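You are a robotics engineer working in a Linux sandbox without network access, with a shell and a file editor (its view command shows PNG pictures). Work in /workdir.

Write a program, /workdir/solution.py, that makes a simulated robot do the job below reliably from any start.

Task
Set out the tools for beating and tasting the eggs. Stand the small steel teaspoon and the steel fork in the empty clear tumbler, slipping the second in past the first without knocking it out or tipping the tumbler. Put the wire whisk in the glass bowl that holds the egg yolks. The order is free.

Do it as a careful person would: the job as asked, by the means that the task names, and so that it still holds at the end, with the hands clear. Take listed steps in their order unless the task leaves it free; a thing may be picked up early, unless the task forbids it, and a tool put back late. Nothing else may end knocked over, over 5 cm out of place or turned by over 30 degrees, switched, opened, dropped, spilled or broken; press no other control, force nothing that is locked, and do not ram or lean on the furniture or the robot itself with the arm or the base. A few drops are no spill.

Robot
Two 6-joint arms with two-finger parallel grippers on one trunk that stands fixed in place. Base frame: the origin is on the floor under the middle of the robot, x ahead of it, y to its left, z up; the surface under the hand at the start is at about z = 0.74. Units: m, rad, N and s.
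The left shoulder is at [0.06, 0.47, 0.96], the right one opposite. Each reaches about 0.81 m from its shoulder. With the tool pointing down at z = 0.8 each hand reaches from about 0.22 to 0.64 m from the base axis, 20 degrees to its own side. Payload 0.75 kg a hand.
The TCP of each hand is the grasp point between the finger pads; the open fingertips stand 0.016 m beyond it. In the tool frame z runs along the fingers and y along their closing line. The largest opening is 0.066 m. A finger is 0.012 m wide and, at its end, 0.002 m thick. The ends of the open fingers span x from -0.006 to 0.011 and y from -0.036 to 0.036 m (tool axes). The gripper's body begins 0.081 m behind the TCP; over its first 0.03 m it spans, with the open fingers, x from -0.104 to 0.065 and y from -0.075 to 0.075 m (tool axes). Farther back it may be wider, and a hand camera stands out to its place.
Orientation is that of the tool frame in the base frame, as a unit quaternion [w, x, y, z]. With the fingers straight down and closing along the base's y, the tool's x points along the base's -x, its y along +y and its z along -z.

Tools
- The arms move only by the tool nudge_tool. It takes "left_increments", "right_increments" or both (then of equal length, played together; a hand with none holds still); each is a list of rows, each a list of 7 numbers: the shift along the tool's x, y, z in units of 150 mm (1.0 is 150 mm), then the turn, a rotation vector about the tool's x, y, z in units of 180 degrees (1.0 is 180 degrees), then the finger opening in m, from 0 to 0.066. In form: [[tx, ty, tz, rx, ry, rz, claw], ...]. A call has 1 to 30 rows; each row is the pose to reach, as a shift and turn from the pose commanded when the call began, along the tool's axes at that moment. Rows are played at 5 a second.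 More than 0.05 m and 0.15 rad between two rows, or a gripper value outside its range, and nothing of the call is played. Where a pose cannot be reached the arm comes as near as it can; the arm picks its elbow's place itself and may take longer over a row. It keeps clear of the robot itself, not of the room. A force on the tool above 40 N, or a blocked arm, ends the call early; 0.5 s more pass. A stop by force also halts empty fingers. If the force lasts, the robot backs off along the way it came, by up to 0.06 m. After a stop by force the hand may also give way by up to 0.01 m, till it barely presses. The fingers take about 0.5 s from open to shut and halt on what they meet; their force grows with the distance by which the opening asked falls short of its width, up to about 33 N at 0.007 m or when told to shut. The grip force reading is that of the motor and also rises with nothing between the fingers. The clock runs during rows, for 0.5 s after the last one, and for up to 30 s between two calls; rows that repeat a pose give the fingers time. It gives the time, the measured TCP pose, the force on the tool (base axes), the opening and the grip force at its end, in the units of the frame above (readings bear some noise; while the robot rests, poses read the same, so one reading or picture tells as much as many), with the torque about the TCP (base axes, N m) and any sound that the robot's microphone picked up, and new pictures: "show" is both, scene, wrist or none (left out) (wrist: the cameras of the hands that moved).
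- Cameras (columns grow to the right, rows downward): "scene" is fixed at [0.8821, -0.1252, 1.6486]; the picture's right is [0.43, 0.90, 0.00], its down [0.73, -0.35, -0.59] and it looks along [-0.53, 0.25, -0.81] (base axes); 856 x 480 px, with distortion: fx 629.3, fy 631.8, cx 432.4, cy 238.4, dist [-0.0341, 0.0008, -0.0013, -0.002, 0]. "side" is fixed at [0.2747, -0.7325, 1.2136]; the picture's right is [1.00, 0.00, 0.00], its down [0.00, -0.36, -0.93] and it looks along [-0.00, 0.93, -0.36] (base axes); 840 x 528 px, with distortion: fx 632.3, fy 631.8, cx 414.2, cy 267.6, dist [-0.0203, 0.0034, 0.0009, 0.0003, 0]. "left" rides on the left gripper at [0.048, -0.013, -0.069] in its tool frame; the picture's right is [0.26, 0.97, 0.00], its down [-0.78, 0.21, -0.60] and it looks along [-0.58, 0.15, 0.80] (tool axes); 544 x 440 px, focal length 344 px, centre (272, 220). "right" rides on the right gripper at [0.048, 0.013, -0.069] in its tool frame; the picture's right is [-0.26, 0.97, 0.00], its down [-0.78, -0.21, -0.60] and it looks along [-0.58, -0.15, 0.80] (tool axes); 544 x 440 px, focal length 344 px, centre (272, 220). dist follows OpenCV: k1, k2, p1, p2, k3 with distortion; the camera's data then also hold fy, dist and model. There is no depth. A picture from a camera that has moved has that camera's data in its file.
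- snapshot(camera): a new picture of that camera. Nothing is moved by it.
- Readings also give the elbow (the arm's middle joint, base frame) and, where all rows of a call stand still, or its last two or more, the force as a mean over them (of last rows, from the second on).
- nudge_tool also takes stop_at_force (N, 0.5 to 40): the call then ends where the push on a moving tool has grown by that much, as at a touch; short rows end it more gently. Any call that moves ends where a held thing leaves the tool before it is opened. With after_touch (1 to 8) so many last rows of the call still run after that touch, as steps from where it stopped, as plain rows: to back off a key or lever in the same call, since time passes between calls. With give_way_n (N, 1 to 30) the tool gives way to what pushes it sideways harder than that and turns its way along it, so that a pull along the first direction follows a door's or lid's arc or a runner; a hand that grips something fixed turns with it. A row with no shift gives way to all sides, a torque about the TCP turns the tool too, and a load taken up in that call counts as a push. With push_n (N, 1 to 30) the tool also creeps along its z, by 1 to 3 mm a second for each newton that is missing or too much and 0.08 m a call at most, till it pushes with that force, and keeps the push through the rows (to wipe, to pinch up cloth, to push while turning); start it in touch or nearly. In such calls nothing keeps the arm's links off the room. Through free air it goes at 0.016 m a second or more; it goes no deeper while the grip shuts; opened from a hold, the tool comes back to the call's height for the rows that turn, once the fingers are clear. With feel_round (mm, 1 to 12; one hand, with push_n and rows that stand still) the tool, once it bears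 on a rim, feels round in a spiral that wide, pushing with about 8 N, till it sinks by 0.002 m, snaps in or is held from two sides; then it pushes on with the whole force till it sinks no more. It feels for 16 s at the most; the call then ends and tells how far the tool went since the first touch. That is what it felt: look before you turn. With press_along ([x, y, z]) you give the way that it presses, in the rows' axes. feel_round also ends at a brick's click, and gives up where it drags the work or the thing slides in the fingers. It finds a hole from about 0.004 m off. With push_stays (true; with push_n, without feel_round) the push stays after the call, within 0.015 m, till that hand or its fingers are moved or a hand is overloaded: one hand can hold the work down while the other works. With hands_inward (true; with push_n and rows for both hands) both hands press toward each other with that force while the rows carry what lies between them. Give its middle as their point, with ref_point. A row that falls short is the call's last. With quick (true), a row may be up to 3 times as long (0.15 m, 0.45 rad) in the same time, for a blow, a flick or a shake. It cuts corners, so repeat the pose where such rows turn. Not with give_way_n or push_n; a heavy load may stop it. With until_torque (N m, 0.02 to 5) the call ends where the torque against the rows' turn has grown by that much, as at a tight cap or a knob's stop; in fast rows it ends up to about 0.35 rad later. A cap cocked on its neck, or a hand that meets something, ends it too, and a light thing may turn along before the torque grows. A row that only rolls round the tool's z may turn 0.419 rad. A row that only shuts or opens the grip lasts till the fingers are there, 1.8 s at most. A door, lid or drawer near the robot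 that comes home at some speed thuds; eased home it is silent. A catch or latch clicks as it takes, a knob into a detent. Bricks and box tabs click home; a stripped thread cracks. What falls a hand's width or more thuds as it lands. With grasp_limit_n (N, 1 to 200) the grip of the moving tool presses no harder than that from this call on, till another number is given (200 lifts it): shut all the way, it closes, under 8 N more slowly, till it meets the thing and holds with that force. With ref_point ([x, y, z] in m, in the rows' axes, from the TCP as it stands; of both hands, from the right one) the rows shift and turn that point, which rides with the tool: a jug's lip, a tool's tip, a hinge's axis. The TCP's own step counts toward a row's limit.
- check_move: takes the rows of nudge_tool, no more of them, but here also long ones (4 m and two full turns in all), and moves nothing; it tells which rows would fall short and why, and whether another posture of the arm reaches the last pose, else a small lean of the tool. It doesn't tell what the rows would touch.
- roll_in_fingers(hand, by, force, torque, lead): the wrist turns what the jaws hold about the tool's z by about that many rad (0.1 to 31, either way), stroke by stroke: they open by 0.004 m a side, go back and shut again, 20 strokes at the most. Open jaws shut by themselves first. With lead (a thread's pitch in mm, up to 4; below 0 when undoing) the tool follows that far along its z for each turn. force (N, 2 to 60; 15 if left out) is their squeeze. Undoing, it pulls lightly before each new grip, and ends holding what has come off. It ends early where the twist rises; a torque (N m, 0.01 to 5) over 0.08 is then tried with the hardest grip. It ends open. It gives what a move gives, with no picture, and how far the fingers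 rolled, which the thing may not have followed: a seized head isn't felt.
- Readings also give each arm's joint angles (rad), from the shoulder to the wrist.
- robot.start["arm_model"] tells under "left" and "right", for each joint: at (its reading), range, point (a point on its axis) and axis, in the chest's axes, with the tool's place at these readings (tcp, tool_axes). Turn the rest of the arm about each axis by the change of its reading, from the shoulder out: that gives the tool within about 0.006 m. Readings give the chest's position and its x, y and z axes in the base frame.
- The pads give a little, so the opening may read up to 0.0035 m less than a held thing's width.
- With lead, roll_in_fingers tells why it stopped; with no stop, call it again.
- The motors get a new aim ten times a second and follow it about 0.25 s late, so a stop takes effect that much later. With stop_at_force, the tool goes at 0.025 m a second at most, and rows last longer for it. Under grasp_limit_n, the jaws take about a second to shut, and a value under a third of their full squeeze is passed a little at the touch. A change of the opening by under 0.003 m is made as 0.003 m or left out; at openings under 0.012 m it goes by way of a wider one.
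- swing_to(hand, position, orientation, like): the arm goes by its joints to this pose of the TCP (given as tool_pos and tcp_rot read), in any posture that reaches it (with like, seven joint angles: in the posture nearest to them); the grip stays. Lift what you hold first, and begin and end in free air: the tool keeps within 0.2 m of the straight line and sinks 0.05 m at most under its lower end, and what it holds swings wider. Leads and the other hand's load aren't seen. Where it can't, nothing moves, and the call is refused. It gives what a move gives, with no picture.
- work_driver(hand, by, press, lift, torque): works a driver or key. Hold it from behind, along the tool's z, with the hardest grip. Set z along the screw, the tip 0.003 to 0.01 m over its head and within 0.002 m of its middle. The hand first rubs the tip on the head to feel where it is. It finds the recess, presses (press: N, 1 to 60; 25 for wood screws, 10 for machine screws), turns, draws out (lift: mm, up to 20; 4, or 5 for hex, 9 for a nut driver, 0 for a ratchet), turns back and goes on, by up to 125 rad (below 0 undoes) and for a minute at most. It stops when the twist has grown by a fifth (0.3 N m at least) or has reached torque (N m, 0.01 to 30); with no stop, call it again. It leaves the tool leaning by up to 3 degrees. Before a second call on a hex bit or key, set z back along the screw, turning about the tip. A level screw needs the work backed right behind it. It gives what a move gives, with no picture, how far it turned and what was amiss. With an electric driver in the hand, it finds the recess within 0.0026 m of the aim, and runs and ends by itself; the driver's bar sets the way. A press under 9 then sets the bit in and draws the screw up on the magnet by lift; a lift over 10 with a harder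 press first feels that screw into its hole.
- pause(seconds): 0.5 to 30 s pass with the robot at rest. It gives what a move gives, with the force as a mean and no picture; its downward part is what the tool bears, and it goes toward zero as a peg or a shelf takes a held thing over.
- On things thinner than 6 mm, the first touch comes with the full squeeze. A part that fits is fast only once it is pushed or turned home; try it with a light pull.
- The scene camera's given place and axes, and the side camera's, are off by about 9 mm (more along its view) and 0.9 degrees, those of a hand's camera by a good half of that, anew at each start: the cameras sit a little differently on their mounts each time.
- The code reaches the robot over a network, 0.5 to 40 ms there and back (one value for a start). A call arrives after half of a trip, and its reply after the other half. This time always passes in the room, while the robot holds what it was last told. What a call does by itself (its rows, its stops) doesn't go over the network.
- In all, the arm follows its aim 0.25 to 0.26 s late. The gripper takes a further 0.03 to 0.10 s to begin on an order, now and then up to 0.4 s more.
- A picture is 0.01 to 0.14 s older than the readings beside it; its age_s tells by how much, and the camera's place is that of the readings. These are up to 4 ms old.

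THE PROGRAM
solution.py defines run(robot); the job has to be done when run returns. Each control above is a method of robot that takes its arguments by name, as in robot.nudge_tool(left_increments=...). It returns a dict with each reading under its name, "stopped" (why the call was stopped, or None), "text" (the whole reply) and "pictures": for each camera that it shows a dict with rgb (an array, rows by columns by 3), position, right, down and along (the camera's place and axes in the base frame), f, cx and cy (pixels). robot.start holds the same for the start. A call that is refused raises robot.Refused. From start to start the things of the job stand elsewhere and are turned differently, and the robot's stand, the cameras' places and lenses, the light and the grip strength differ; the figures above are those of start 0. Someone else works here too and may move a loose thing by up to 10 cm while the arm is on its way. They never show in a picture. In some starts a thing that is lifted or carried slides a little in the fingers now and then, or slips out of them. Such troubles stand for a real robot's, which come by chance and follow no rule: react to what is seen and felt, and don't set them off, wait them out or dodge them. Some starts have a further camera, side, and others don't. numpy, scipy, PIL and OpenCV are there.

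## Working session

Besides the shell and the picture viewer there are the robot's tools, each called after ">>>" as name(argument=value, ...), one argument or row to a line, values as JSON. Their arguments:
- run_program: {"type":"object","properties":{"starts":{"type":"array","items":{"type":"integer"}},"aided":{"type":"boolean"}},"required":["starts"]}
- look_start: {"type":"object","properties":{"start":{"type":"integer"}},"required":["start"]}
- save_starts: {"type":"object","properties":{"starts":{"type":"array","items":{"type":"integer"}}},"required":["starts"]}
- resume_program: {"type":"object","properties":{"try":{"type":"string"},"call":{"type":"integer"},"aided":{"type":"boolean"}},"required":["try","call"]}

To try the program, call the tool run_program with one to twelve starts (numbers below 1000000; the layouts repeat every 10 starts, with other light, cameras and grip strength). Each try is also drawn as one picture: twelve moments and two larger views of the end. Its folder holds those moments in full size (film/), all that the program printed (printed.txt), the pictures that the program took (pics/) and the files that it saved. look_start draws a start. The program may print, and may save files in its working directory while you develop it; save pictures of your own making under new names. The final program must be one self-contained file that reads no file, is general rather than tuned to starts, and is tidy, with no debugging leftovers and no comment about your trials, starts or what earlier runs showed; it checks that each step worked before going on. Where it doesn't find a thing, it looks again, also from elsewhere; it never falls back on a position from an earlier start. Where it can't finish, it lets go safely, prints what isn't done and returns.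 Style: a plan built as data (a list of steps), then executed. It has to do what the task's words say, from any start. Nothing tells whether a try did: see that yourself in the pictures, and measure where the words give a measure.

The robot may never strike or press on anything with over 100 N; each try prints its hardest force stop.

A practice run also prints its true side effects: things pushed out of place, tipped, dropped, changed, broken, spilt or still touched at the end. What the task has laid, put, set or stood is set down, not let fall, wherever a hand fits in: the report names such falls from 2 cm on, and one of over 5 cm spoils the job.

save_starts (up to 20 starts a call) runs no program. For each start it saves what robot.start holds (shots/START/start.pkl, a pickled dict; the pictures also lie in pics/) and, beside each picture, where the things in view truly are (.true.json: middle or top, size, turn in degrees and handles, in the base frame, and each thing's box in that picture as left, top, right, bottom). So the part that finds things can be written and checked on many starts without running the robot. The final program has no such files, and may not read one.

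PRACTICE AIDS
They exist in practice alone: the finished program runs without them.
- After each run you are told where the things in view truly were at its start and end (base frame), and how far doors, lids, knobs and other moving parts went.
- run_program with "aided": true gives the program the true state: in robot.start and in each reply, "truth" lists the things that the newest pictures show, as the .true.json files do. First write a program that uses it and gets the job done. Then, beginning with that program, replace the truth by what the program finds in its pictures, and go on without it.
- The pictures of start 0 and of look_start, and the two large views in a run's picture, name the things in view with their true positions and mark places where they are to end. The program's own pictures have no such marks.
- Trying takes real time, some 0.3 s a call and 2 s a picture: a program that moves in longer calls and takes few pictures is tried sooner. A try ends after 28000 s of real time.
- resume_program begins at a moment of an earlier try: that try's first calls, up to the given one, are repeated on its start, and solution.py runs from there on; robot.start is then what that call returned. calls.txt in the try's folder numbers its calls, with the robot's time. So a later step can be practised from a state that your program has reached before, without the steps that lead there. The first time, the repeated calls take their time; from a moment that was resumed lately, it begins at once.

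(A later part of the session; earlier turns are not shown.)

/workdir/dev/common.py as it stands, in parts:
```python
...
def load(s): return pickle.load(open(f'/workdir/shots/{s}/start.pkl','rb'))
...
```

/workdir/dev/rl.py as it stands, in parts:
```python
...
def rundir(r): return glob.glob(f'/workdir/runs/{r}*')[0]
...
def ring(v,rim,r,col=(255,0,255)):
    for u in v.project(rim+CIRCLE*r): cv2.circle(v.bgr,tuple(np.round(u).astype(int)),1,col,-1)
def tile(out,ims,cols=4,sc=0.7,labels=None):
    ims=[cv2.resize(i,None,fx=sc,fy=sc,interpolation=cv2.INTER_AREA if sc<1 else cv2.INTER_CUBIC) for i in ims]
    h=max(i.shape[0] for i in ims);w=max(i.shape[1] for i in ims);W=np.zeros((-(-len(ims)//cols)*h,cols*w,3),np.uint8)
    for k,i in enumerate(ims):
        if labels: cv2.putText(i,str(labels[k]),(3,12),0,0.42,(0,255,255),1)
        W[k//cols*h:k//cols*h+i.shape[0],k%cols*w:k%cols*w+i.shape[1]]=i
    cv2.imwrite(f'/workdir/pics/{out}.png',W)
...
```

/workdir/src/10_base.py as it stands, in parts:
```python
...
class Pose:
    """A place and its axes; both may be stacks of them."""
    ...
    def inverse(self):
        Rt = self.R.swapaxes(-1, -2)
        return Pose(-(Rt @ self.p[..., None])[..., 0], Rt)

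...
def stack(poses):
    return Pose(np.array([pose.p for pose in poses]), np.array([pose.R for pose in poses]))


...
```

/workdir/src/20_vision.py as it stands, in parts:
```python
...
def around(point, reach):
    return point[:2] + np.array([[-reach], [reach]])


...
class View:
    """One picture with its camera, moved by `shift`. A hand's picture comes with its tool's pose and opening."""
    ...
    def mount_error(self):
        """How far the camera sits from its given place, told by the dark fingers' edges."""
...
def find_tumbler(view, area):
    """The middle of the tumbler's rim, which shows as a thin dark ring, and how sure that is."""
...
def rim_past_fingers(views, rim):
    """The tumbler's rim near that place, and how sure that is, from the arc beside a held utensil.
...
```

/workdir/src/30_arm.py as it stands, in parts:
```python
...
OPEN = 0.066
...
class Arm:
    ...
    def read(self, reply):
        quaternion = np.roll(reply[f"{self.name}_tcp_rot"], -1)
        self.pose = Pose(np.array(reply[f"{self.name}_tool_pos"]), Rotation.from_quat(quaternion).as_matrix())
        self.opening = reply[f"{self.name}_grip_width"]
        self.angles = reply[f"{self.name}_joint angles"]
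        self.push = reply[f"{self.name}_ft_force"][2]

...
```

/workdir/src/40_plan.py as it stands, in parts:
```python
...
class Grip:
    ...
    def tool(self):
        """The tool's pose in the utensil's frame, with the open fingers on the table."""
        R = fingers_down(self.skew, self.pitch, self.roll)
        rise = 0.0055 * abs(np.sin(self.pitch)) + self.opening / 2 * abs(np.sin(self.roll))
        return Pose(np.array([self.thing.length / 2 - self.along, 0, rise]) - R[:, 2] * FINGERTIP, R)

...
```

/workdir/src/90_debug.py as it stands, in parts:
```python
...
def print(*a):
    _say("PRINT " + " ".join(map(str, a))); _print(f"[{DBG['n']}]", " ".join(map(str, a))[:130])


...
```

```bash
cd /workdir && cat src/20_vision.py
```

```text
# ---------------------------------------------------------------- seeing

RANDOM = np.random.default_rng(0)
WORKTOP = np.array([[0.18, -0.60], [0.75, 0.50]])
# The least match that counts as a find. The whisk's wires are faint from afar, so less still hints at it.
FAIR, FAINT = 0.6, 0.45
CIRCLE = heading(np.linspace(0, 2 * np.pi, 48, endpoint=False))
# A finger's edges as its own camera sees them: tool x, y outward from the pad, z.
FINGER_EDGE = np.array([[0.016, 0.024, -0.035], [0.005, 0.0015, 0.016],
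                        [-0.005, 0.0, 0.016], [-0.022, 0.005, -0.035]])


def climb(score, guess, spread, tries=300, rounds=8):
    """Maximise score over rows of parameters by drawing ever closer round the best rows."""
    best, step = np.atleast_2d(guess), np.array(spread, float)
    for _ in range(rounds):
        drawn = best[RANDOM.integers(len(best), size=tries)] + RANDOM.normal(size=(tries, len(step))) * step
        drawn[:len(best)] = best
        value = score(drawn)
        best = drawn[np.argsort(-value)[:12]]
        step = 0.35 * (step + np.minimum(best.std(0), step))
    middle = best.mean(0)
    at_middle = score(middle[None])[0]
    return (middle, at_middle) if at_middle > value.max() - 0.02 else (best[0], value.max())


def table_grid(area, step, height=TABLE):
    x, y = np.meshgrid(*(np.arange(a, b, step) for a, b in zip(*area)), indexing="ij")
    return np.stack([x, y, np.full_like(x, height)], -1)


def around(point, reach):
    return point[:2] + np.array([[-reach], [reach]])


def blur(image, sigma):
    return cv2.GaussianBlur(np.float32(image), (0, 0), sigma)


class View:
    """One picture with its camera, moved by `shift`. A hand's picture comes with its tool's pose and opening."""

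    def __init__(self, picture, shift=np.zeros(3), tool=None, opening=None):
        self.eye = picture["position"] + shift
        axes = np.stack([picture["right"], picture["down"], picture["along"]], 1)
        self.R = Rotation.from_matrix(axes).as_matrix()
        self.focal = np.array([picture["f"], picture.get("fy", picture["f"])])
        self.centre = np.array([picture["cx"], picture["cy"]]) - 0.5
        self.lens = picture.get("dist")
        light = np.log(picture["rgb"].astype(np.float32) + 8)
        self.grey = light.mean(2)
        self.warmth = blur(light[..., 0] - light[..., 1:].mean(2), 0.8)
        self.yellow = light[..., 1] - light[..., 2]
        self.busy = np.minimum(blur(abs(blur(self.grey, 0.6) - blur(self.grey, 2)), 1.5) / 0.05, 1)
        self.clear = np.ones_like(self.grey)
        self.tool, self.opening = tool, opening
        if tool is not None:
            self.hide_fingers()
        self.learn_table()

    def project(self, points):
        q = (points - self.eye) @ self.R
        uv = np.clip(q[..., :2] / np.maximum(q[..., 2:], 0.005), -2, 2)
        if self.lens is not None:
            k1, k2, p1, p2, k3 = self.lens
            r2 = (uv * uv).sum(-1, keepdims=True)
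            skew = uv[..., :1] * p2 + uv[..., 1:] * p1
            uv = uv * (1 + r2 * (k1 + r2 * (k2 + r2 * k3)) + 2 * skew) + r2 * [p2, p1]
        return uv * self.focal + self.centre

    def sample(self, image, uv):
        flat = uv.reshape(-1, 2).astype(np.float32)
        rows = np.resize(flat, (len(flat) // 1000 + 1, 1000, 2))
        return cv2.remap(image, rows, None, cv2.INTER_LINEAR).ravel()[:len(flat)].reshape(uv.shape[:-1])

    def pixel(self, points):
        """What one pixel spans at these places."""
        return np.linalg.norm(points - self.eye, axis=-1) / self.focal[0]

    def at_height(self, point, height):
        """The place at that height on the ray through the point."""
        return self.eye + (point - self.eye) * (height - self.eye[2]) / (point[2] - self.eye[2])

    def finger_edges(self, shift=np.zeros(3)):
        corners = [(FINGER_EDGE + [0, self.opening / 2, 0]) * [1, side, 1] for side in (-1, 1)]
        return self.project(self.tool.place(np.array(corners) - shift[..., None, None, :]))

    def hide_fingers(self):
        for a, b, c, d in self.finger_edges():
            outer, inner = b + 2000 * unit(a - b), c + 2000 * unit(d - c)
            wedge = np.array([outer, b, c, inner, outer + inner - b]).astype(np.int32)
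            cv2.fillPoly(self.clear, [wedge], 0)
            cv2.polylines(self.clear, [wedge], True, 0, 5)

    def outlines(self, thing, poses, margin):
        """The utensil's outline in the picture at each pose, widened by so many pixels."""
        middle, step, half = (part[:, :SECTIONS] for part in sections(self, thing, poses))
        out = step * half[..., None] + margin * unit(step)
        return np.int32(np.round(np.concatenate([middle + out, (middle - out)[:, ::-1]], 1)))

    def hide(self, thing, pose, margin):
        """Leave the steel of this utensil, and so many metres round it, out of later searches."""
        outline = self.outlines(thing, stack([pose]), 0)
        cv2.fillPoly(self.plain, outline, 0)
        cv2.polylines(self.plain, outline, True, 0, int(2 * margin / self.pixel(pose.p)) + 1)

    def mount_error(self):
        """How far the camera sits from its given place, told by the dark fingers' edges."""
        grey = blur(self.grey, 1.5)
        part = np.linspace([0.6, 0.2, 0.02], [0.98, 0.8, 0.4], 8).T[..., None]

        def contrast(shifts):
            edge = self.finger_edges(shifts)
            way = np.diff(edge, axis=2)[..., None, :]
            spots = edge[:, :, :-1, None] + way * part
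            out = unit(way)[..., ::-1] * np.array([[1, -1], [-1, 1]])[:, None, None]
            steps = [self.sample(grey, spots + out * d) - self.sample(grey, spots - out * d) for d in (2, 6)]
            return np.clip(steps, 0, 1).mean((0, 2, 3, 4))

        return climb(contrast, np.zeros(3), [0.004] * 3, 600)

    def learn_table(self):
        """Measure each pixel's warmth (tint) and darkness (shade) against the bare table near it."""
        spots = table_grid([(0.25, -0.55), (0.55, 0.3)], 0.004)
        uv = self.project(spots)
        shown = self.sample(self.clear, uv) > 0.99
        self.tint, self.shade, self.plain, self.bare = np.zeros((4, *self.grey.shape), np.float32)
        if shown.sum() < 50:
            return
        grey, warmth = (self.sample(image, uv[shown]) for image in (self.grey, self.warmth))
        level = np.percentile(grey, 70)
        counts, edges = np.histogram(warmth[grey > level - 0.3], np.arange(-0.6, 0.6, 0.004))
        hue = edges[np.convolve(counts, [1, 2, 3, 2, 1], "same").argmax()] + 0.002
        self.bare = np.float32((abs(blur(self.warmth, 2) - hue) < 0.015) & (self.grey > level - 0.7))
        sigma = min(40, 0.03 / self.pixel(spots[shown]).min())

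        def spread(image):
            small = cv2.resize(np.float32(image), None, fx=0.25, fy=0.25, interpolation=cv2.INTER_AREA)
            return cv2.resize(blur(small, sigma / 4), image.shape[::-1])

        for width in (0.04, 0.022):
            table = self.clear * (abs(self.warmth - hue) < width) * (self.grey > level - 0.45)
            weight = spread(table) + 0.01
            hue = (spread(table * self.warmth) + 0.01 * hue) / weight
            level = (spread(table * self.grey) + 0.01 * level) / weight
        self.tint, self.shade = np.float32(self.warmth - hue), np.float32(level - self.grey)
        self.plain = self.clear * (abs(self.tint) < 0.1)


def sections(view, thing, poses):
    """For each pose and section of a utensil: its pixel, pixels per metre across it, half its width."""
    spine = poses.place(thing.spine)
    across = unit(np.cross(poses.R[:, None, :, 0], spine - view.eye))
    share = across @ poses.R
    middle = view.project(spine)
    step = (view.project(spine + across * 0.005) - middle) / 0.005
    return middle, step, np.hypot(thing.wide * share[..., 1], thing.thick * share[..., 2])


def neck_match(view, poses):
    """1 where the picture is busy with the whisk's wires right up to its handle, and calm on the handle."""
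    spine = poses.place(WHISK.point(WHISK.wires + np.outer([-1, 1], [3, 6, 10, 15, 22, 32]).ravel() / 1000))
    axis = poses.R[:, None, :, 0]
    uv = view.project(spine + unit(np.cross(axis, np.cross(view.eye - spine, axis))) * WHISK.gauge / 2)
    wires, handle = np.split((view.sample(view.busy, uv) - 0.5) * view.sample(view.clear, uv), 2, 1)
    return (wires - handle).mean(1)


def steel_match(view, thing, poses, slack=0.0, hidden_weight=1.0):
    """How well the picture shows the utensil at each pose; 1 is a perfect match.

    Steel is warmer in hue than the table, or mirrors something much darker or brighter.
    """
    middle, step, half = sections(view, thing, poses)
    beside = half + np.maximum(0.0015, 2.2 / np.maximum(np.linalg.norm(step, axis=-1), 1)) + slack
    offsets = np.array([-beside, beside] + [half * k for k in (-0.85, -0.55, -0.25, 0.25, 0.55, 0.85)])
    uv = middle + offsets[..., None] * step
    grey, tint = view.sample(view.grey, uv), view.sample(view.tint, uv)
    seen = view.sample(view.plain, uv[:2]).min(0) > 0.99
    warm = (tint[2:] - 0.004) / np.where(thing.wiry, 0.018, 0.028)
    dark = (grey[:2].min(0) - grey[2:] - 0.2) / 0.35
    bright = (grey[2:] - grey[:2].max(0) - 0.1) / 0.3
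    halves = np.clip(np.max([warm, dark, bright], 0), 0, 1).reshape(2, 3, *half.shape)
    cue = np.where(thing.wiry, halves.max(1), halves.mean(1))
    cue = 0.5 * (cue.min(0) + cue.mean(0)) - np.clip((tint[:2].max(0) - 0.015) / 0.03, 0, 1)
    beyond_the_ends = np.clip(cue * seen, 0, 1)[:, SECTIONS + 2 * (thing is WHISK):].sum(1)
    weight = np.where(seen, 1, hidden_weight) * np.where(thing.wiry & (thing is WHISK), 0.5, 1)
    match = np.average(np.where(seen, cue, 0.35)[:, :SECTIONS], 1, weight[:, :SECTIONS]) - 0.04 * beyond_the_ends
    return 0.75 * match + 0.3 * neck_match(view, poses) if thing is WHISK else match


def handle_match(view, thing, poses, slack=0.0):
    """How well the picture shows a thick handle, as a band in the hue of steel, at each pose; 1 is a perfect match."""
    middle, step, half = (part[:, :SECTIONS][:, ~thing.wiry[:SECTIONS]] for part in sections(view, thing, poses))
    beside = half + 0.004 + slack
    uv = middle + np.array([-beside, beside] + [half * k for k in (-0.7, 0, 0.7)])[..., None] * step
    tint = view.sample(view.tint, uv)
    steel = np.clip(np.minimum(tint - 0.01, 0.16 - tint) / 0.02, 0, 1)
    seen = view.sample(view.clear, uv).min(0) > 0.99
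    return np.where(seen, steel[2:].mean(0) - steel[:2].mean(0), 0.35).mean(1)


def lying(rows):
    """Poses on the table from rows of x, y, z and yaw."""
    return Pose(rows[..., :3], turn(2, rows[..., 3]))


def candidates(view, thing, seeds):
    """The best poses of a lying utensil whose handle covers one of the seeds, as (score, pose)."""
    rows = np.array([np.c_[seeds + heading(yaw) * 0.2 * thing.length, np.full(len(seeds), yaw)]
                     for yaw in rad(np.arange(0, 360, 4))])
    scores = np.ravel([steel_match(view, thing, lying(part), 0.002) for part in rows])
    rows, found = rows.reshape(-1, 4), []
    for _ in range(6):
        row = rows[scores.argmax()]
        scores[(apart(rows, row) < 0.03) & (abs(wrap(rows[:, 3] - row[3])) < 0.4)] = -1
        row, score = climb(lambda r: steel_match(view, thing, lying(r)) - (8 * (r[:, 2] - TABLE)) ** 2,
                           row, [0.004, 0.004, 0.003, 0.04], 200, 6)
        found.append((score, lying(row)))
    return found


def refit(view, thing, pose):
    """Adjust a lying utensil's pose to a near picture; height and slope take up the arm's errors."""
    def poses(rows):
        return Pose(pose.p + rows[..., :3], turn(2, rows[..., 3]) @ pose.R @ turn(1, rows[..., 4]))

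    def score(rows):
        tried = poses(rows)
        slope = tried.R[:, 2, 0]
        under_the_hand = tried.p[:, 2] + slope * ((view.tool.p - tried.p)[:, :2] * tried.R[:, :2, 0]).sum(1)
        doubt = (20 * (under_the_hand - TABLE)) ** 2 + 2 * slope ** 2 + 40 * (rows[:, :3] ** 2).sum(1)
        return steel_match(view, thing, tried, hidden_weight=0.05) - doubt

    row, best = climb(score, np.zeros(5), [0.006, 0.006, 0.006, 0.04, 0.04], 400, 10)
    return best, poses(row)


def overlap(a, pose_a, b, pose_b):
    gaps = apart(pose_a.place(a.spine)[:, None], pose_b.place(b.spine)) - a.wide[:, None] - b.wide
    return max((gaps.min(0) < 0).mean(), (gaps.min(1) < 0).mean()) > 0.3


def identify(view, things, area):
    """The utensils that lie in the area, as {thing: (score, pose)}; no steel is counted twice."""
    spots = table_grid(area, 0.002, TABLE + 0.006)
    uv = view.project(spots)
    cue = np.maximum(view.sample(view.tint, uv) / 0.03, (view.sample(view.shade, uv) - 0.4) / 0.5)
    cue = blur(np.clip(cue, 0, 1), 0.8) * (cv2.blur(view.sample(view.plain, uv), (11, 11)) > 0.8)
    cue *= np.minimum(cv2.blur(view.sample(view.bare, uv), (21, 21)), 0.3)
    order = np.argsort(-cue[::2, ::2], axis=None)[:500]
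    seeds = spots[::2, ::2].reshape(-1, 3)[order] - UP * 0.006
    choices = [[None] + [(thing, score, pose) for score, pose in candidates(view, thing, seeds)
                         if score > (FAINT if thing is WHISK else FAIR)] for thing in things]

    def worth(choice):
        if any(overlap(a, pose_a, b, pose_b) for (a, _, pose_a), (b, _, pose_b) in combinations(choice, 2)):
            return -1
        return sum(max(score - FAIR, score / 1000) * thing.length ** 0.5 for thing, score, _ in choice)

    best = max(([c for c in choice if c] for choice in product(*choices)), key=worth)
    return {thing: (score, pose) for thing, score, pose in best}


def disc(radius):
    return cv2.getStructuringElement(cv2.MORPH_ELLIPSE, (2 * radius + 1, 2 * radius + 1))


def line_size(pixel):
    return int(np.clip(0.004 / pixel, 2, 12))


def dark_lines(view, pixel):
    """How much darker thin lines are than what lies beside them, where a pixel spans so much."""
    return cv2.morphologyEx(blur(view.grey, 0.7), cv2.MORPH_BLACKHAT, disc(line_size(pixel)))


def find_tumbler(view, area):
    """The middle of the tumbler's rim, which shows as a thin dark ring, and how sure that is."""
    spots = table_grid(area, 0.003, TABLE + TUMBLER.height).reshape(-1, 3)
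    spots = spots[view.sample(np.ones_like(view.grey), view.project(spots)) > 0.5]
    if len(spots) == 0:
        return None, 0
    pixel = np.percentile(view.pixel(spots), 30)
    size = line_size(pixel)
    line = dark_lines(view, pixel) * view.clear
    strong = np.clip(line / 0.3, 0, 1)
    wide = cv2.dilate(strong, disc(max(1, size // 2))) - blur(strong, 3 * size)
    ring = CIRCLE * (TUMBLER.radius - 0.0015)
    spots = np.concatenate([view.eye + (spots - view.eye) * k for k in (0.95, 1.0, 1.05)])
    rough = sum(view.sample(wide, view.project(spots + point)) for point in ring[::2])
    soft = blur(np.sqrt(line), max(0.7, 0.0007 / pixel))

    def rims(rows):
        middle = rows[:, :3] + unit(rows[:, :3] - view.eye) * rows[:, 3:4]
        return Pose(middle, turn(0, rows[:, 4]) @ turn(1, rows[:, 5]))

    def darkness(rows):
        return view.sample(soft, view.project(rims(rows).place(ring))).mean(1) - 0.5 * (rows[:, 4:] ** 2).sum(1)

    spread = [0.001, 0.001, 0.001, 6 * pixel, 0.03, 0.03]
    fits = [climb(darkness, np.r_[spots[k], 0, 0, 0], spread) for k in np.argsort(-rough)[:3]]
    rim = rims(max(fits, key=lambda fit: fit[1])[0][None])
    peak = cv2.dilate(line, disc(1))
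    on, inside, outside = (view.sample(peak, view.project(rim.place(ring * k))) for k in (1, 0.8, 1.2))
    return rim.p[0], ((on > 0.12) & (on > 1.5 * np.minimum(inside, outside))).mean()


def find_bowl(view, area):
    """The middle of the rim of the bluish glass bowl, and how sure that is."""
    spots = table_grid(area, 0.006, TABLE + BOWL.height)
    bluish = np.float32(view.tint < -0.045) * (view.shade < 1.2) * view.clear
    spots = spots[cv2.blur(view.sample(bluish, view.project(spots)), (29, 29)) > 0.15]
    if len(spots) == 0:
        return None, 0
    walls = np.array([CIRCLE * BOWL.radius * width - UP * BOWL.height * depth
                      for width, depth in ((1, 0), (0.88, 0.4), (0.7, 0.72))])
    tint, grey = blur(view.tint, 1), blur(view.grey, 1)

    def edge(centres, gap):
        middle = view.project(centres)[:, None]
        out = view.project(centres[:, None, None] + walls) - middle[:, None]
        out = np.take_along_axis(out, np.linalg.norm(out, axis=-1).argmax(1)[:, None, :, None], 1)[:, 0]
        uv = np.array([middle + out * (1 - gap), middle + out * (1 + gap)])
        (inner, outer), (dim, light) = view.sample(tint, uv), view.sample(grey, uv)
        cue = np.maximum((np.minimum(outer, 0.02) - inner) / 0.06, np.minimum(light - dim, 0.25) / 0.35)
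        return np.where(view.sample(view.clear, uv).min(0) > 0.99, np.clip(cue, 0, 1), 0.25).mean(1)

    def score(centres):
        return edge(centres, 0.025) + edge(centres, 0.06) - (10 * (centres[:, 2] - spots[0, 2])) ** 2

    layers = [spots + UP * rise for rise in (-0.015, 0, 0.015)]
    fits = [climb(score, layer[edge(layer, 0.09).argmax()], [0.006] * 3) for layer in layers]
    centre = max(fits, key=lambda fit: fit[1])[0]
    return centre, edge(centre[None], 0.05)[0]


def shows_yolks(view, rim):
    uv = view.project(table_grid(around(rim, 0.06), 0.003, TABLE + 0.015))
    yellow = view.sample(view.yellow - np.median(view.yellow[view.plain > 0]), uv)
    return ((yellow > 0.35) & (view.sample(view.tint, uv) > 0.45)).mean() > 0.03


def find_vessel(view, vessel, area):
    return (find_tumbler if vessel is TUMBLER else find_bowl)(view, area)


def past_the_fingers(views):
    """What shut fingers leave free of these pictures from one hand: all but the large dark parts."""
    grey = blur(np.max([view.grey for view in views], 0), 1.5)
    fingers = np.uint8(views[0].clear == 0)
    limit = (np.median(grey[fingers > 0]) + np.percentile(grey, 92)) / 2
    dark = np.uint8(grey < limit)
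    dark[:fingers.any(1).argmax() - 10] = 0
    return 1 - np.float32(cv2.dilate(cv2.morphologyEx(dark, cv2.MORPH_OPEN, disc(24)), disc(4)))


def staying_put(first, last, scale):
    """0 to 1 for the features that two pictures share; those of a held thing stay put as the hand moves."""
    agree = (first * last - 0.5 * (first - last) ** 2).sum(0)
    return np.clip(np.sqrt(np.maximum(agree, 0)) / scale - 0.3, 0, 1)


def swivelled(tool, pose, droop, aside):
    """A held utensil's pose once it has turned so far between the pads."""
    pads = tool @ Pose(np.array([0, 0, 0.012]), np.eye(3))
    return pads @ Pose(np.zeros(3), turn(1, droop) @ turn(2, aside)) @ pads.inverse() @ pose


def find_held_whisk(views, pose):
    """Adjust the held whisk's pose for how it has drooped, by the thin lines of its head."""
    wires = staying_put(*((blur(view.grey, 0.8) - blur(view.grey, 2))[None] for view in views), 0.03)
    weight, view = (wires - 0.16) * past_the_fingers(views), views[-1]

    def score(angles):
        spine = swivelled(view.tool, pose, *angles).place(WHISK.spine)[:SECTIONS]
        head = np.zeros(weight.shape, np.uint8)
        for uv, pixel, wide, wiry in zip(view.project(spine), view.pixel(spine), WHISK.wide, WHISK.wiry):
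            cv2.circle(head, np.int32(uv).tolist(), int(wide / pixel), int(wiry), -1)
        return weight[head > 0].sum() - 1000 * angles[0] ** 2

    return swivelled(view.tool, pose, *max(product(rad(np.arange(-9, 24)), rad([-2, 0, 2])), key=score))


def find_held(views, thing, pose):
    """Adjust a held utensil's pose for how it has swivelled, and slid out, between the pads."""
    if thing is WHISK:
        return find_held_whisk(views, pose)
    light = [blur(np.exp(view.grey - np.percentile(view.grey, 92)), 1) for view in views]
    edges = staying_put(*(np.array(np.gradient(image)) for image in light), 0.012)
    changed = np.clip(abs(light[0] - light[1]) / 0.06 - 0.5, 0, 1)
    dark = np.maximum(*light) < 0.25
    weight = np.float32(np.maximum(edges, 0.12 * dark) - 0.12 - 0.3 * changed) * past_the_fingers(views)
    view = views[-1]

    def poses(rows):
        return swivelled(view.tool, pose, rows[..., 3], rows[..., 4]) @ Pose(rows[..., :3], np.eye(3))

    def covered(outline):
        inside = cv2.fillPoly(np.zeros(weight.shape, np.uint8), [outline], 1)
        return cv2.mean(weight, inside)[0] * cv2.countNonZero(inside) / 2000

    def score(rows):
        doubt = ((rows * [15, 80, 60, 1.5, 5]) ** 2 + (np.minimum(rows, 0) * [200, 0, 0, 8, 0]) ** 2).sum(1)
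        return [covered(outline) for outline in view.outlines(thing, poses(rows), 3)] - doubt

    seeds = [(slid, 0, 0, swivel, 0) for slid in np.linspace(0, 0.02, 5) for swivel in rad(np.arange(-9, 36, 3))]
    row, _ = climb(score, seeds, [0.003, 0.001, 0.001, 0.03, 0.015])
    return poses(row)


def rim_past_fingers(views, rim):
    """The tumbler's rim near that place, and how sure that is, from the arc beside a held utensil.

    The last of two pictures counts; lines that are in both belong to the hand. Where the fingers
    hide the rim, the answer is None.
    """
    free, view = past_the_fingers(views), views[-1]
    before, line = (np.clip(dark_lines(v, v.pixel(rim)) / 0.3, 0, 1) for v in views)
    line = np.clip(line - before, 0, 1) * free
    ring = heading(np.linspace(0, 2 * np.pi, 96, endpoint=False)) * (TUMBLER.radius - 0.0015)

    def along(image, rims):
        return view.sample(image, view.project(rims[..., None, :] + ring))

    def score(image, rims):
        return along(image, rims).mean(1) - 30 * (((rims - rim) * [1, 1, 3]) ** 2).sum(1)

    if along(free, rim).sum() < 8:
        return None
    rough, fine = (blur(line, sigma) - blur(line, 12) for sigma in (2.5, 1.5))
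    spots = table_grid(around(rim, 0.025), 0.001, rim[2]).reshape(-1, 3)
    found, _ = climb(lambda rims: score(fine, rims), spots[np.argsort(-score(rough, spots))[:12]], [0.001] * 3)
    hits = (along(cv2.dilate(line, disc(2)), found) > 0.4).sum()
    return found, (hits + 2) / (along(free, np.array([rim, found])).sum(1).max() + 4)


def leaning(thing, vessel, rim, rows):
    """Poses in a vessel from rows of: x and y of the foot, x and y at the rim's height, roll."""
    level = np.zeros(rows.shape[:-1] + (1,))
    foot = rim + np.concatenate([rows[..., :2], level + vessel.floor - vessel.height], -1)
    down = foot - rim - np.concatenate([rows[..., 2:4], level + thing.thick[-5]], -1)
    R = turn(2, bearing(down)) @ turn(1, -np.arcsin(unit(down)[..., 2])) @ turn(0, rows[..., 4])
    R = R @ turn(1, np.arctan2(*(thing.point(thing.foot) - thing.point(0.11))[[2, 0]]))
    return Pose(foot - R @ thing.point(thing.foot), R)


def find_leaning(view, thing, vessel, rim, yaw):
    """How well the picture shows the utensil leaning in the vessel, and its pose; yaw is the likeliest."""
    def score(rows, slack=0.0):
        poses = leaning(thing, vessel, rim, rows)
        foot, top = np.linalg.norm(rows[:, :2], axis=1), np.linalg.norm(rows[:, 2:4], axis=1)
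        outside = np.maximum(foot - vessel.play, 0) + np.maximum(top - vessel.radius + 0.003, 0)
        turned = np.clip(abs(wrap(bearing(poses.R[..., 0]) - yaw)) - 0.3, 0, 0.7)
        if thing is WHISK:
            return handle_match(view, thing, poses, slack) - 30 * outside - turned
        return steel_match(view, thing, poses, slack, 0.3) - 30 * outside - 0.3 * turned

    seeds = np.array([np.r_[heading(a)[:2] * vessel.play * part, heading(a + b)[:2] * (0.004 - vessel.radius), roll]
                      for a, b, part, roll in product(rad(np.arange(0, 360, 6)), rad(np.arange(-60, 61, 12)),
                                                      (-0.5, 0, 0.5, 0.75, 1), (0, np.pi / 2, np.pi))])
    row, best = climb(score, seeds[np.argsort(-score(seeds, 0.002))[:12]], [0.003] * 4 + [0.3], 500)
    return best, leaning(thing, vessel, rim, row)
```

```bash
cd /workdir && cat src/10_base.py; cat runs/028_start102/pics/218_right.json; cat dev/rl.py; cat src/90_debug.py
```

```text
"""Stand the teaspoon and the fork in the tumbler, and put the whisk in the bowl of yolks."""
from collections import Counter
from contextlib import suppress
from dataclasses import dataclass, replace
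from itertools import combinations, product, takewhile

import cv2
import numpy as np
from scipy.spatial.transform import Rotation

# ---------------------------------------------------------------- geometry

TABLE = 0.74
UP = np.array([0.0, 0.0, 1.0])
rad = np.radians


def unit(v):
    return v / np.maximum(np.linalg.norm(v, axis=-1, keepdims=True), 1e-9)


def heading(angle):
    return np.stack([np.cos(angle), np.sin(angle), np.zeros_like(angle)], -1)


def bearing(v):
    return np.arctan2(v[..., 1], v[..., 0])


def wrap(angle):
    return (angle + np.pi) % (2 * np.pi) - np.pi


def apart(a, b):
    """Distance seen from above."""
    return np.linalg.norm((np.asarray(a)[..., :2] - np.asarray(b)[..., :2]), axis=-1)


def turn(axis, angle):
    """Rotation matrices about x (0), y (1) or z (2)."""
    i, j = (axis + 1) % 3, (axis + 2) % 3
    R = np.zeros(np.shape(angle) + (3, 3))
    R[..., axis, axis] = 1
    R[..., i, i] = R[..., j, j] = np.cos(angle)
    R[..., j, i] = np.sin(angle)
    R[..., i, j] = -R[..., j, i]
    return R


@dataclass
class Pose:
    """A place and its axes; both may be stacks of them."""
    p: np.ndarray
    R: np.ndarray

    def __matmul__(self, other):
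        return Pose(self.p + (self.R @ other.p[..., None])[..., 0], self.R @ other.R)

    def __add__(self, shift):
        return Pose(self.p + shift, self.R)

    def inverse(self):
        Rt = self.R.swapaxes(-1, -2)
        return Pose(-(Rt @ self.p[..., None])[..., 0], Rt)

    def place(self, points):
        return self.p[..., None, :] + points @ self.R.swapaxes(-1, -2)

    def steps_to(self, goal, count):
        """So many poses along the straight way to the goal, which is the last."""
        twist = Rotation.from_matrix(self.R.T @ goal.R).as_rotvec()
        return [Pose(self.p + (goal.p - self.p) * t, self.R @ Rotation.from_rotvec(twist * t).as_matrix())
                for t in np.arange(1, count + 1) / count]

    def angle_to(self, other):
        return np.arccos(np.clip(((self.R * other.R).sum((-1, -2)) - 1) / 2, -1, 1))

    def near(self, other, within):
        return apart(self.p, other.p) < within and self.angle_to(other) < 0.3


def stack(poses):
    return Pose(np.array([pose.p for pose in poses]), np.array([pose.R for pose in poses]))


# ---------------------------------------------------------------- the things of the job

SECTIONS = 32


class Utensil:
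    """A steel tool. Its frame lies on the table under its middle, with x toward its head.

    The outline gives, in mm: distance from the tip, height, half width, half thickness.
    Counted from the tip, it is made of wires up to `wires` and stands on `foot` in a vessel.
    Of `holds`, the first is the place to hold it by for putting it into a vessel; the others
    are for just moving it, the best first. `gauge` is the width of its handle, and `seat` the
    range of finger openings that tell of a sound grip at the first hold.
    """
    height = 0.0

    def __init__(self, name, wires, foot, gauge, seat, holds, outline):
        self.name, self.wires, self.foot = name, wires, foot
        self.gauge, self.seat, self.holds = gauge, seat, holds
        self.outline = np.array(outline) / 1000
        self.length = self.outline[-1, 0]
        along = np.linspace(0.002, self.length - 0.002, SECTIONS)
        self.along = np.r_[along, -0.003, -0.008, self.length + 0.003, self.length + 0.008]
        inside = np.clip(self.along, 0.002, self.length - 0.002)
        self.spine = self.point(self.along)
        self.wide, self.thick = (np.interp(inside, *self.outline.T[[0, k]]) for k in (2, 3))
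        self.wiry = self.along < wires

    def point(self, along):
        height = np.interp(along, *self.outline.T[:2])
        return np.stack([self.length / 2 - along, np.zeros_like(height), height], -1)


TEASPOON = Utensil("teaspoon", wires=-1, foot=0.002, gauge=0.008, seat=(0.004, 0.0095),
                   holds=(0.113, 0.068, 0.085, 0.056, 0.113, 0.128), outline=[
    (0, 9, 2, 1), (4, 9, 8, 2), (11, 8, 12.5, 4), (22, 7, 14.5, 6), (33, 9, 12.5, 5),
    (40, 11, 8, 3), (46, 13, 2.5, 1), (55, 12.5, 2, 1), (100, 5, 4, 1), (115, 2.7, 4.5, 1),
    (135, 1.5, 4.3, 1), (140, 1.5, 2, 1)])
FORK = Utensil("fork", wires=0.046, foot=0.002, gauge=0.009, seat=(0.004, 0.0103),
               holds=(0.15, 0.105, 0.125, 0.092, 0.15, 0.182), outline=[
    (0, 21, 11, 1), (20, 7, 12, 1), (38, 1.5, 12.5, 1), (48, 2, 12.5, 1), (60, 5, 11, 1),
    (70, 9, 7, 1), (83, 12.5, 3, 1.3), (95, 12, 3, 1.3), (125, 7.5, 4.3, 1.3),
    (150, 4.5, 5.2, 1.3), (180, 2, 5.7, 1.3), (195, 2, 4, 1.3)])
WHISK = Utensil("whisk", wires=0.169, foot=0.04, gauge=0.02, seat=(0.0188, 0.022),
                holds=(0.24, 0.2, 0.225), outline=[
    (0, 29, 5, 5), (5, 29, 12, 12), (15, 28, 21, 21), (40, 26.5, 28, 28), (70, 24.5, 25, 25),
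    (100, 22.5, 18, 18), (130, 20.5, 11, 11), (168, 17.5, 5, 5), (171, 17, 10.5, 10.5),
    (278, 10.5, 10.5, 10.5)])


@dataclass(frozen=True)
class Vessel:
    """A round vessel; its place is the middle of its rim.

    A utensil's foot rests `floor` over the table in it, and at most `play` from the middle.
    """
    name: str
    radius: float
    height: float
    floor: float
    play: float


TUMBLER = Vessel("tumbler", 0.040, 0.092, 0.010, 0.028)
BOWL = Vessel("bowl of yolks", 0.103, 0.085, 0.036, 0.06)
UTENSILS, VESSELS = (TEASPOON, FORK, WHISK), (TUMBLER, BOWL)
{"position": [0.3518, 0.0457, 1.063], "right": [0.881, 0.4066, -0.242], "down": [0.2386, -0.8233, -0.5151], "along": [-0.4086, 0.396, -0.8223], "f": 344.3, "cx": 272.0, "cy": 220.0, "age_s": 0.045}import sys,time,pickle,types,glob,os;sys.path.insert(0,'/workdir/dev')
exec(''.join(open('/workdir/src/'+f).read() for f in('10_base.py','20_vision.py','30_arm.py','40_plan.py')))
np.set_printoptions(precision=3,suppress=True,linewidth=170)
TH={t.name:t for t in(TEASPOON,FORK,WHISK)}
def rundir(r): return glob.glob(f'/workdir/runs/{r}*')[0]
def shots(r):
    d=rundir(r);S=pickle.load(open(d+'/data.pkl','rb'))['shots']
    for cam in('left','right','scene','side'):
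        F=sorted(glob.glob(f'{d}/pics/*_{cam}.png'),key=lambda f:int(os.path.basename(f).split('_')[0]));C=[s for s in S if s['cam']==cam]
        if len(F)!=len(C): print('mismatch',d,cam,len(F),len(C))
        for s,f in zip(C,F): s['file']=f;s['run']=os.path.basename(d)
        M=[s['mount'] for s in C if s['mount'] is not None]
        for s in C:
            if s['mount'] is None: s['mount']=M[-1] if M else np.zeros(3)
    return S
def shot(r,n,cam=None): return min((s for s in shots(r) if cam is None or s['cam']==cam),key=lambda s:abs(s['n']-n-0.1))
def view(s):
    pic=dict(s['pic'],rgb=cv2.imread(s['file'])[...,::-1].copy())
    if s['p'] is None: v=View(pic)
    else:
        T=Pose(np.array(s['p']),Rotation.from_quat(np.roll(s['q'],-1)).as_matrix());v=View(pic,T.R@s['mount'],T,s['w'])
    v.bgr=pic['rgb'][...,::-1].copy();return v
def draw(v,thing,pose,col=(0,255,0),im=None):
    im=v.bgr if im is None else im
    m,st,h=sections(v,thing,Pose(pose.p[None],pose.R[None]))
    for k in(-1,1):
        for u in (m+k*h[...,None]*st)[0,:SECTIONS]: cv2.circle(im,tuple(np.round(u).astype(int)),1,col,-1)
    return im
def ring(v,rim,r,col=(255,0,255)):
    for u in v.project(rim+CIRCLE*r): cv2.circle(v.bgr,tuple(np.round(u).astype(int)),1,col,-1)
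def tile(out,ims,cols=4,sc=0.7,labels=None):
    ims=[cv2.resize(i,None,fx=sc,fy=sc,interpolation=cv2.INTER_AREA if sc<1 else cv2.INTER_CUBIC) for i in ims]
    h=max(i.shape[0] for i in ims);w=max(i.shape[1] for i in ims);W=np.zeros((-(-len(ims)//cols)*h,cols*w,3),np.uint8)
    for k,i in enumerate(ims):
        if labels: cv2.putText(i,str(labels[k]),(3,12),0,0.42,(0,255,255),1)
        W[k//cols*h:k//cols*h+i.shape[0],k%cols*w:k%cols*w+i.shape[1]]=i
    cv2.imwrite(f'/workdir/pics/{out}.png',W)
def true_lying(s,name):
    t=s['truth'][name];return lying(np.r_[t['centre'][:2],TABLE,rad(t['yaw'])])

# ======== DEV ONLY ========
import pickle, time, traceback
np.set_printoptions(precision=3, suppress=True, linewidth=200)
DBG = dict(n=0, t=0.0, truth={}, shots=[], stack=[], job=None, calls=[], log=[])


def _f(x):
    if isinstance(x, Pose):
        if x.p.ndim > 1: return "poses"
        return f"<{x.p} yaw{np.degrees(bearing(x.R[:, 0])):.0f} sl{np.degrees(np.arcsin(x.R[2, 0])):.0f}>"
    if isinstance(x, (Utensil, Vessel, Arm)): return x.name
    if isinstance(x, Grip): return f"G({x.arm.name} {x.thing.name} s={x.along:.3f} a={np.degrees(x.pitch):.0f} r={np.degrees(x.roll):.0f} k={np.degrees(x.skew):.0f})"
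    if isinstance(x, Entry): return f"E(az{np.degrees(bearing(x.rest.R[:, 0])):.0f})"
    if isinstance(x, View): return "V"
    if isinstance(x, set): return '{' + ','.join(_f(v) for v in x) + '}'
    if isinstance(x, dict): return "{" + ", ".join(f"{_f(k)}:{_f(v)}" for k, v in x.items()) + "}"
    if isinstance(x, (list, tuple)): return "(" + ", ".join(_f(v) for v in x[:4]) + ")"
    if isinstance(x, (float, np.floating)): return f"{x:.3f}"
    if isinstance(x, np.ndarray): return str(x.ravel()[:6])
    return str(x)[:60]


def _say(s):
    DBG['log'].append(f"[{DBG['n']} {DBG['t']:.0f}s] " + " " * len(DBG['stack']) + s)


_print = print
def print(*a):
    _say("PRINT " + " ".join(map(str, a))); _print(f"[{DBG['n']}]", " ".join(map(str, a))[:130])


def _trace(owner, name, enter=False):
    fn = owner[name] if isinstance(owner, dict) else getattr(owner, name, None)
    if fn is None: return
    def wrapper(*a, **k):
        args = ", ".join(_f(v) for v in a if not isinstance(v, (Job, Table, View)))
        if enter:
            _say(f"{name}({args})"); DBG['stack'].append(name)
        t0 = time.process_time()
        try:
            r = fn(*a, **k)
        finally:
            if enter: DBG['stack'].pop()
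        if not enter: _say(f"{name}({args[:70]}) -> {_f(r)} [{time.process_time() - t0:.1f}s]")
        elif r is not None: _say(f"{name} -> {_f(r)}")
        return r
    if isinstance(owner, dict): owner[name] = wrapper
    else: setattr(owner, name, wrapper)


class _Robot:
    def __init__(s, robot):
        s._r = robot; s.start = robot.start; s.Refused = robot.Refused; s._note(robot.start, None)
    def _note(s, r, what):
        DBG['t'] = r.get('time', DBG['t'])
        t = r.get('truth')
        if isinstance(t, dict): t = t.get('things', t)
        for x in t or []:
            if 'centre' in x and x['name'] in ('teaspoon', 'fork', 'whisk', 'tumbler', 'glass bowl'):
                old = DBG['truth'].get(x['name'])
                if old is None or np.linalg.norm(np.subtract(old['centre'], x['centre'])) > 0.0025 or abs(old.get('tilt', 0) - x.get('tilt', 0)) > 2:
                    _say(f"   TRUE {x['name']} {x['centre']} yaw {x.get('yaw')} tilt {x.get('tilt')}" + (f" slope {np.degrees(np.arcsin(unit(np.subtract(x['handles'][0], x['centre']))[2])):.0f}" if x.get('handles') else ''))
                    DBG['truth'][x['name']] = x
        DBG['calls'].append(dict(n=DBG['n'], stack=list(DBG['stack']), **{k: v for k, v in r.items() if k not in ('pictures', 'truth', 'text', 'arm_model')}))
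        if any(w in r.get('text', '') for w in ('sound', 'heard', 'thud', 'microphone')):
            _say("   SOUND " + " | ".join(l for l in r['text'].splitlines() if any(w in l for w in ('sound', 'heard', 'thud', 'microphone')))[:200])
        job = DBG['job']
        for cam, pic in (r.get('pictures') or {}).items():
            arm = {a.name: a for a in job.arms}.get(cam) if job else None
            load = job.load if job else None
            DBG['shots'].append(dict(n=DBG['n'], cam=cam, pic={k: v for k, v in pic.items() if k != 'rgb'}, stack=list(DBG['stack']),
                p=r.get(f'{cam}_tool_pos'), q=r.get(f'{cam}_tcp_rot'), w=r.get(f'{cam}_grip_width'), mount=arm.mount if arm else None,
                load=load and (load.arm.name, load.thing.name, load.along, load.pitch), truth=dict(DBG['truth']),
                rim=job and job.rim, offset=job and job.table.offset, poses=job and {k.name: (v.p, v.R) for k, v in job.table.poses.items()}))
    def __getattr__(s, name):
        fn = getattr(s._r, name)
        def call(**k):
            r = fn(**k); DBG['n'] += 1; s._note(r, name)
            if r.get('stopped'): _say(f"   STOPPED {r['stopped']}")
            if 'out of reach' in r.get('text', ''): _say('   SHORT ' + [l for l in r['text'].splitlines() if 'out of reach' in l][0][:200])
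            return r
        return call


def _arm_trace(name):
    fn = getattr(Arm, name)
    def wrapper(self, *a, **k):
        r = fn(self, *a, **k)
        extra = f" err {(self.pose.p - a[0].p) * 1000} {np.degrees(self.pose.angle_to(a[0])):.1f}deg" if name == 'steer' else f" {_f(a)}"
        _say(f"{self.name}.{name} p={self.pose.p} lag={((self.pose.p - self.aim.p) * 1000).round()} w={self.opening} F={DBG['calls'][-1].get(self.name + '_ft_force')}{extra}")
        return r
    setattr(Arm, name, wrapper)


for _n in ('steer', 'touch_down', 'set_fingers', 'fix_aim'): _arm_trace(_n)
for _n in ('identify', 'refit', 'find_vessel', 'shows_yolks', 'rim_past_fingers', 'find_leaning'):
    if _n in globals(): _trace(globals(), _n)
_trace(View, 'mount_error'); _trace(Grip, 'held_at')
for _n in ('direct', 'stopover'): _trace(Table, _n)
_al = Table.align
def _align(self, thing, pose):
    r = _al(self, thing, pose); _say(f"align {thing.name} {r} offset {(self.offset * 1000).round()}"); return r
Table.align = _align
_be = Table.best_entry
def _best_entry(self, grip, vessel):
    r = _be(self, grip, vessel)
    if DBG['stack'][-1:] == ['sight']: _say(f"best_entry -> {_f(r)}")
    return r
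Table.best_entry = _best_entry
for _n in ('survey', 'look_at', 'grasp', 'set_down', 'sight', 'bring', 'lower', 'release', 'attempt', 'travel'): _trace(Job, _n, True)
_init = Job.__init__
def _job_init(self, robot):
    _init(self, robot); DBG['job'] = self
Job.__init__ = _job_init
_run = run
def run(robot):
    try:
        _run(_Robot(robot))
    except Exception:
        _print(traceback.format_exc()[-900:])
    finally:
        pickle.dump(dict(shots=DBG['shots'], calls=DBG['calls']), open('data.pkl', 'wb'))
        open('trace.txt', 'w').write("\n".join(DBG['log']) + "\n")
        _print(f"END calls={DBG['n']} t={DBG['t']:.0f} cpu={time.process_time():.0f}")
```

```bash
cd /workdir && cat > dev/un.py <<'E'
exec(open('/workdir/dev/rl.py').read())
import json
_S=pickle.load(open(rundir('027_start62')+'/data.pkl','rb'))['shots']
MOUNT={}
for cam in('left','right'):
    Ms=[]
    for s in _S:
        if s['cam']==cam and s['p'] is not None:
            T=Pose(np.array(s['p']),Rotation.from_quat(np.roll(s['q'],-1)).as_matrix())
            C=Pose(np.array(s['pic']['position']),Rotation.from_matrix(np.stack([s['pic'][k] for k in('right','down','along')],1)).as_matrix())
            Ms.append(T.inverse()@C)
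    MOUNT[cam]=Pose(np.mean([m.p for m in Ms],0),Rotation.from_matrix([m.R for m in Ms]).mean().as_matrix())
def upic(run,name):
    d=rundir(run);pic={k:(np.array(v) if isinstance(v,list) else v) for k,v in json.load(open(f'{d}/pics/{name}.json')).items()}
    pic['rgb']=cv2.imread(f'{d}/pics/{name}.png')[...,::-1].copy();return pic
def utool(pic,cam):
    C=Pose(pic['position'],Rotation.from_matrix(np.stack([pic[k] for k in('right','down','along')],1)).as_matrix())
    return C@MOUNT[cam].inverse()
def uview(run,name,w=OPEN,mount=np.zeros(3)):
    pic=upic(run,name);cam=name.split('_')[1]
    if cam in MOUNT: T=utool(pic,cam);v=View(pic,T.R@mount,T,w)
    else: v=View(pic)
    v.bgr=pic['rgb'][...,::-1].copy();return v
E
cat > dev/u1.py <<'E'
exec(open('/workdir/dev/un.py').read())
r='028_start102'
m,c=uview(r,'187_right').mount_error();print('mount',m,c)
v=uview(r,'187_right',mount=m);rim,sc=find_tumbler(v,around(np.array([.342,.064]),0.08));print('sight',rim,sc,v.tool.p)
ring(v,rim,0.04);ims=[v.bgr]
V=[uview(r,n,0.008,m) for n in('215_right','218_right','221_right','224_right')]
for x in V: print(x.tool.p)
a=rim_past_fingers(V[:2],rim);print('bring',a)
rim2=a[0] if a else rim
b=rim_past_fingers(V[2:],rim2);print('lower',b)
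for x in V:
    ring(x,rim,0.04);ring(x,rim2,0.04,(0,255,0));ims.append(x.bgr)
v=uview(r,'233_right',mount=m);rim3,sc=find_tumbler(v,around(np.array([.342,.064]),0.08));print('release',rim3,sc,v.tool.p)
ring(v,rim,0.04);ring(v,rim2,0.04,(0,255,0));ims.append(v.bgr)
tile('m1',ims,3,1.0)
E
rm -f pics/m1.png; python3 dev/u1.py
```

```text
mount [ 0.001  0.003 -0.011] 0.5514236
sight [0.338 0.054 0.834] 0.9791666666666666 [0.358 0.034 0.95 ]
[0.319 0.081 1.043]
[0.317 0.08  0.995]
[0.309 0.068 0.997]
[0.309 0.066 0.97 ]
bring (array([0.331, 0.039, 0.834]), np.float64(0.6597938144329897))
lower (array([0.329, 0.031, 0.834]), np.float64(0.6666666666666666))
release [0.338 0.055 0.836] 0.7708333333333334 [0.335 0.02  0.921]
```

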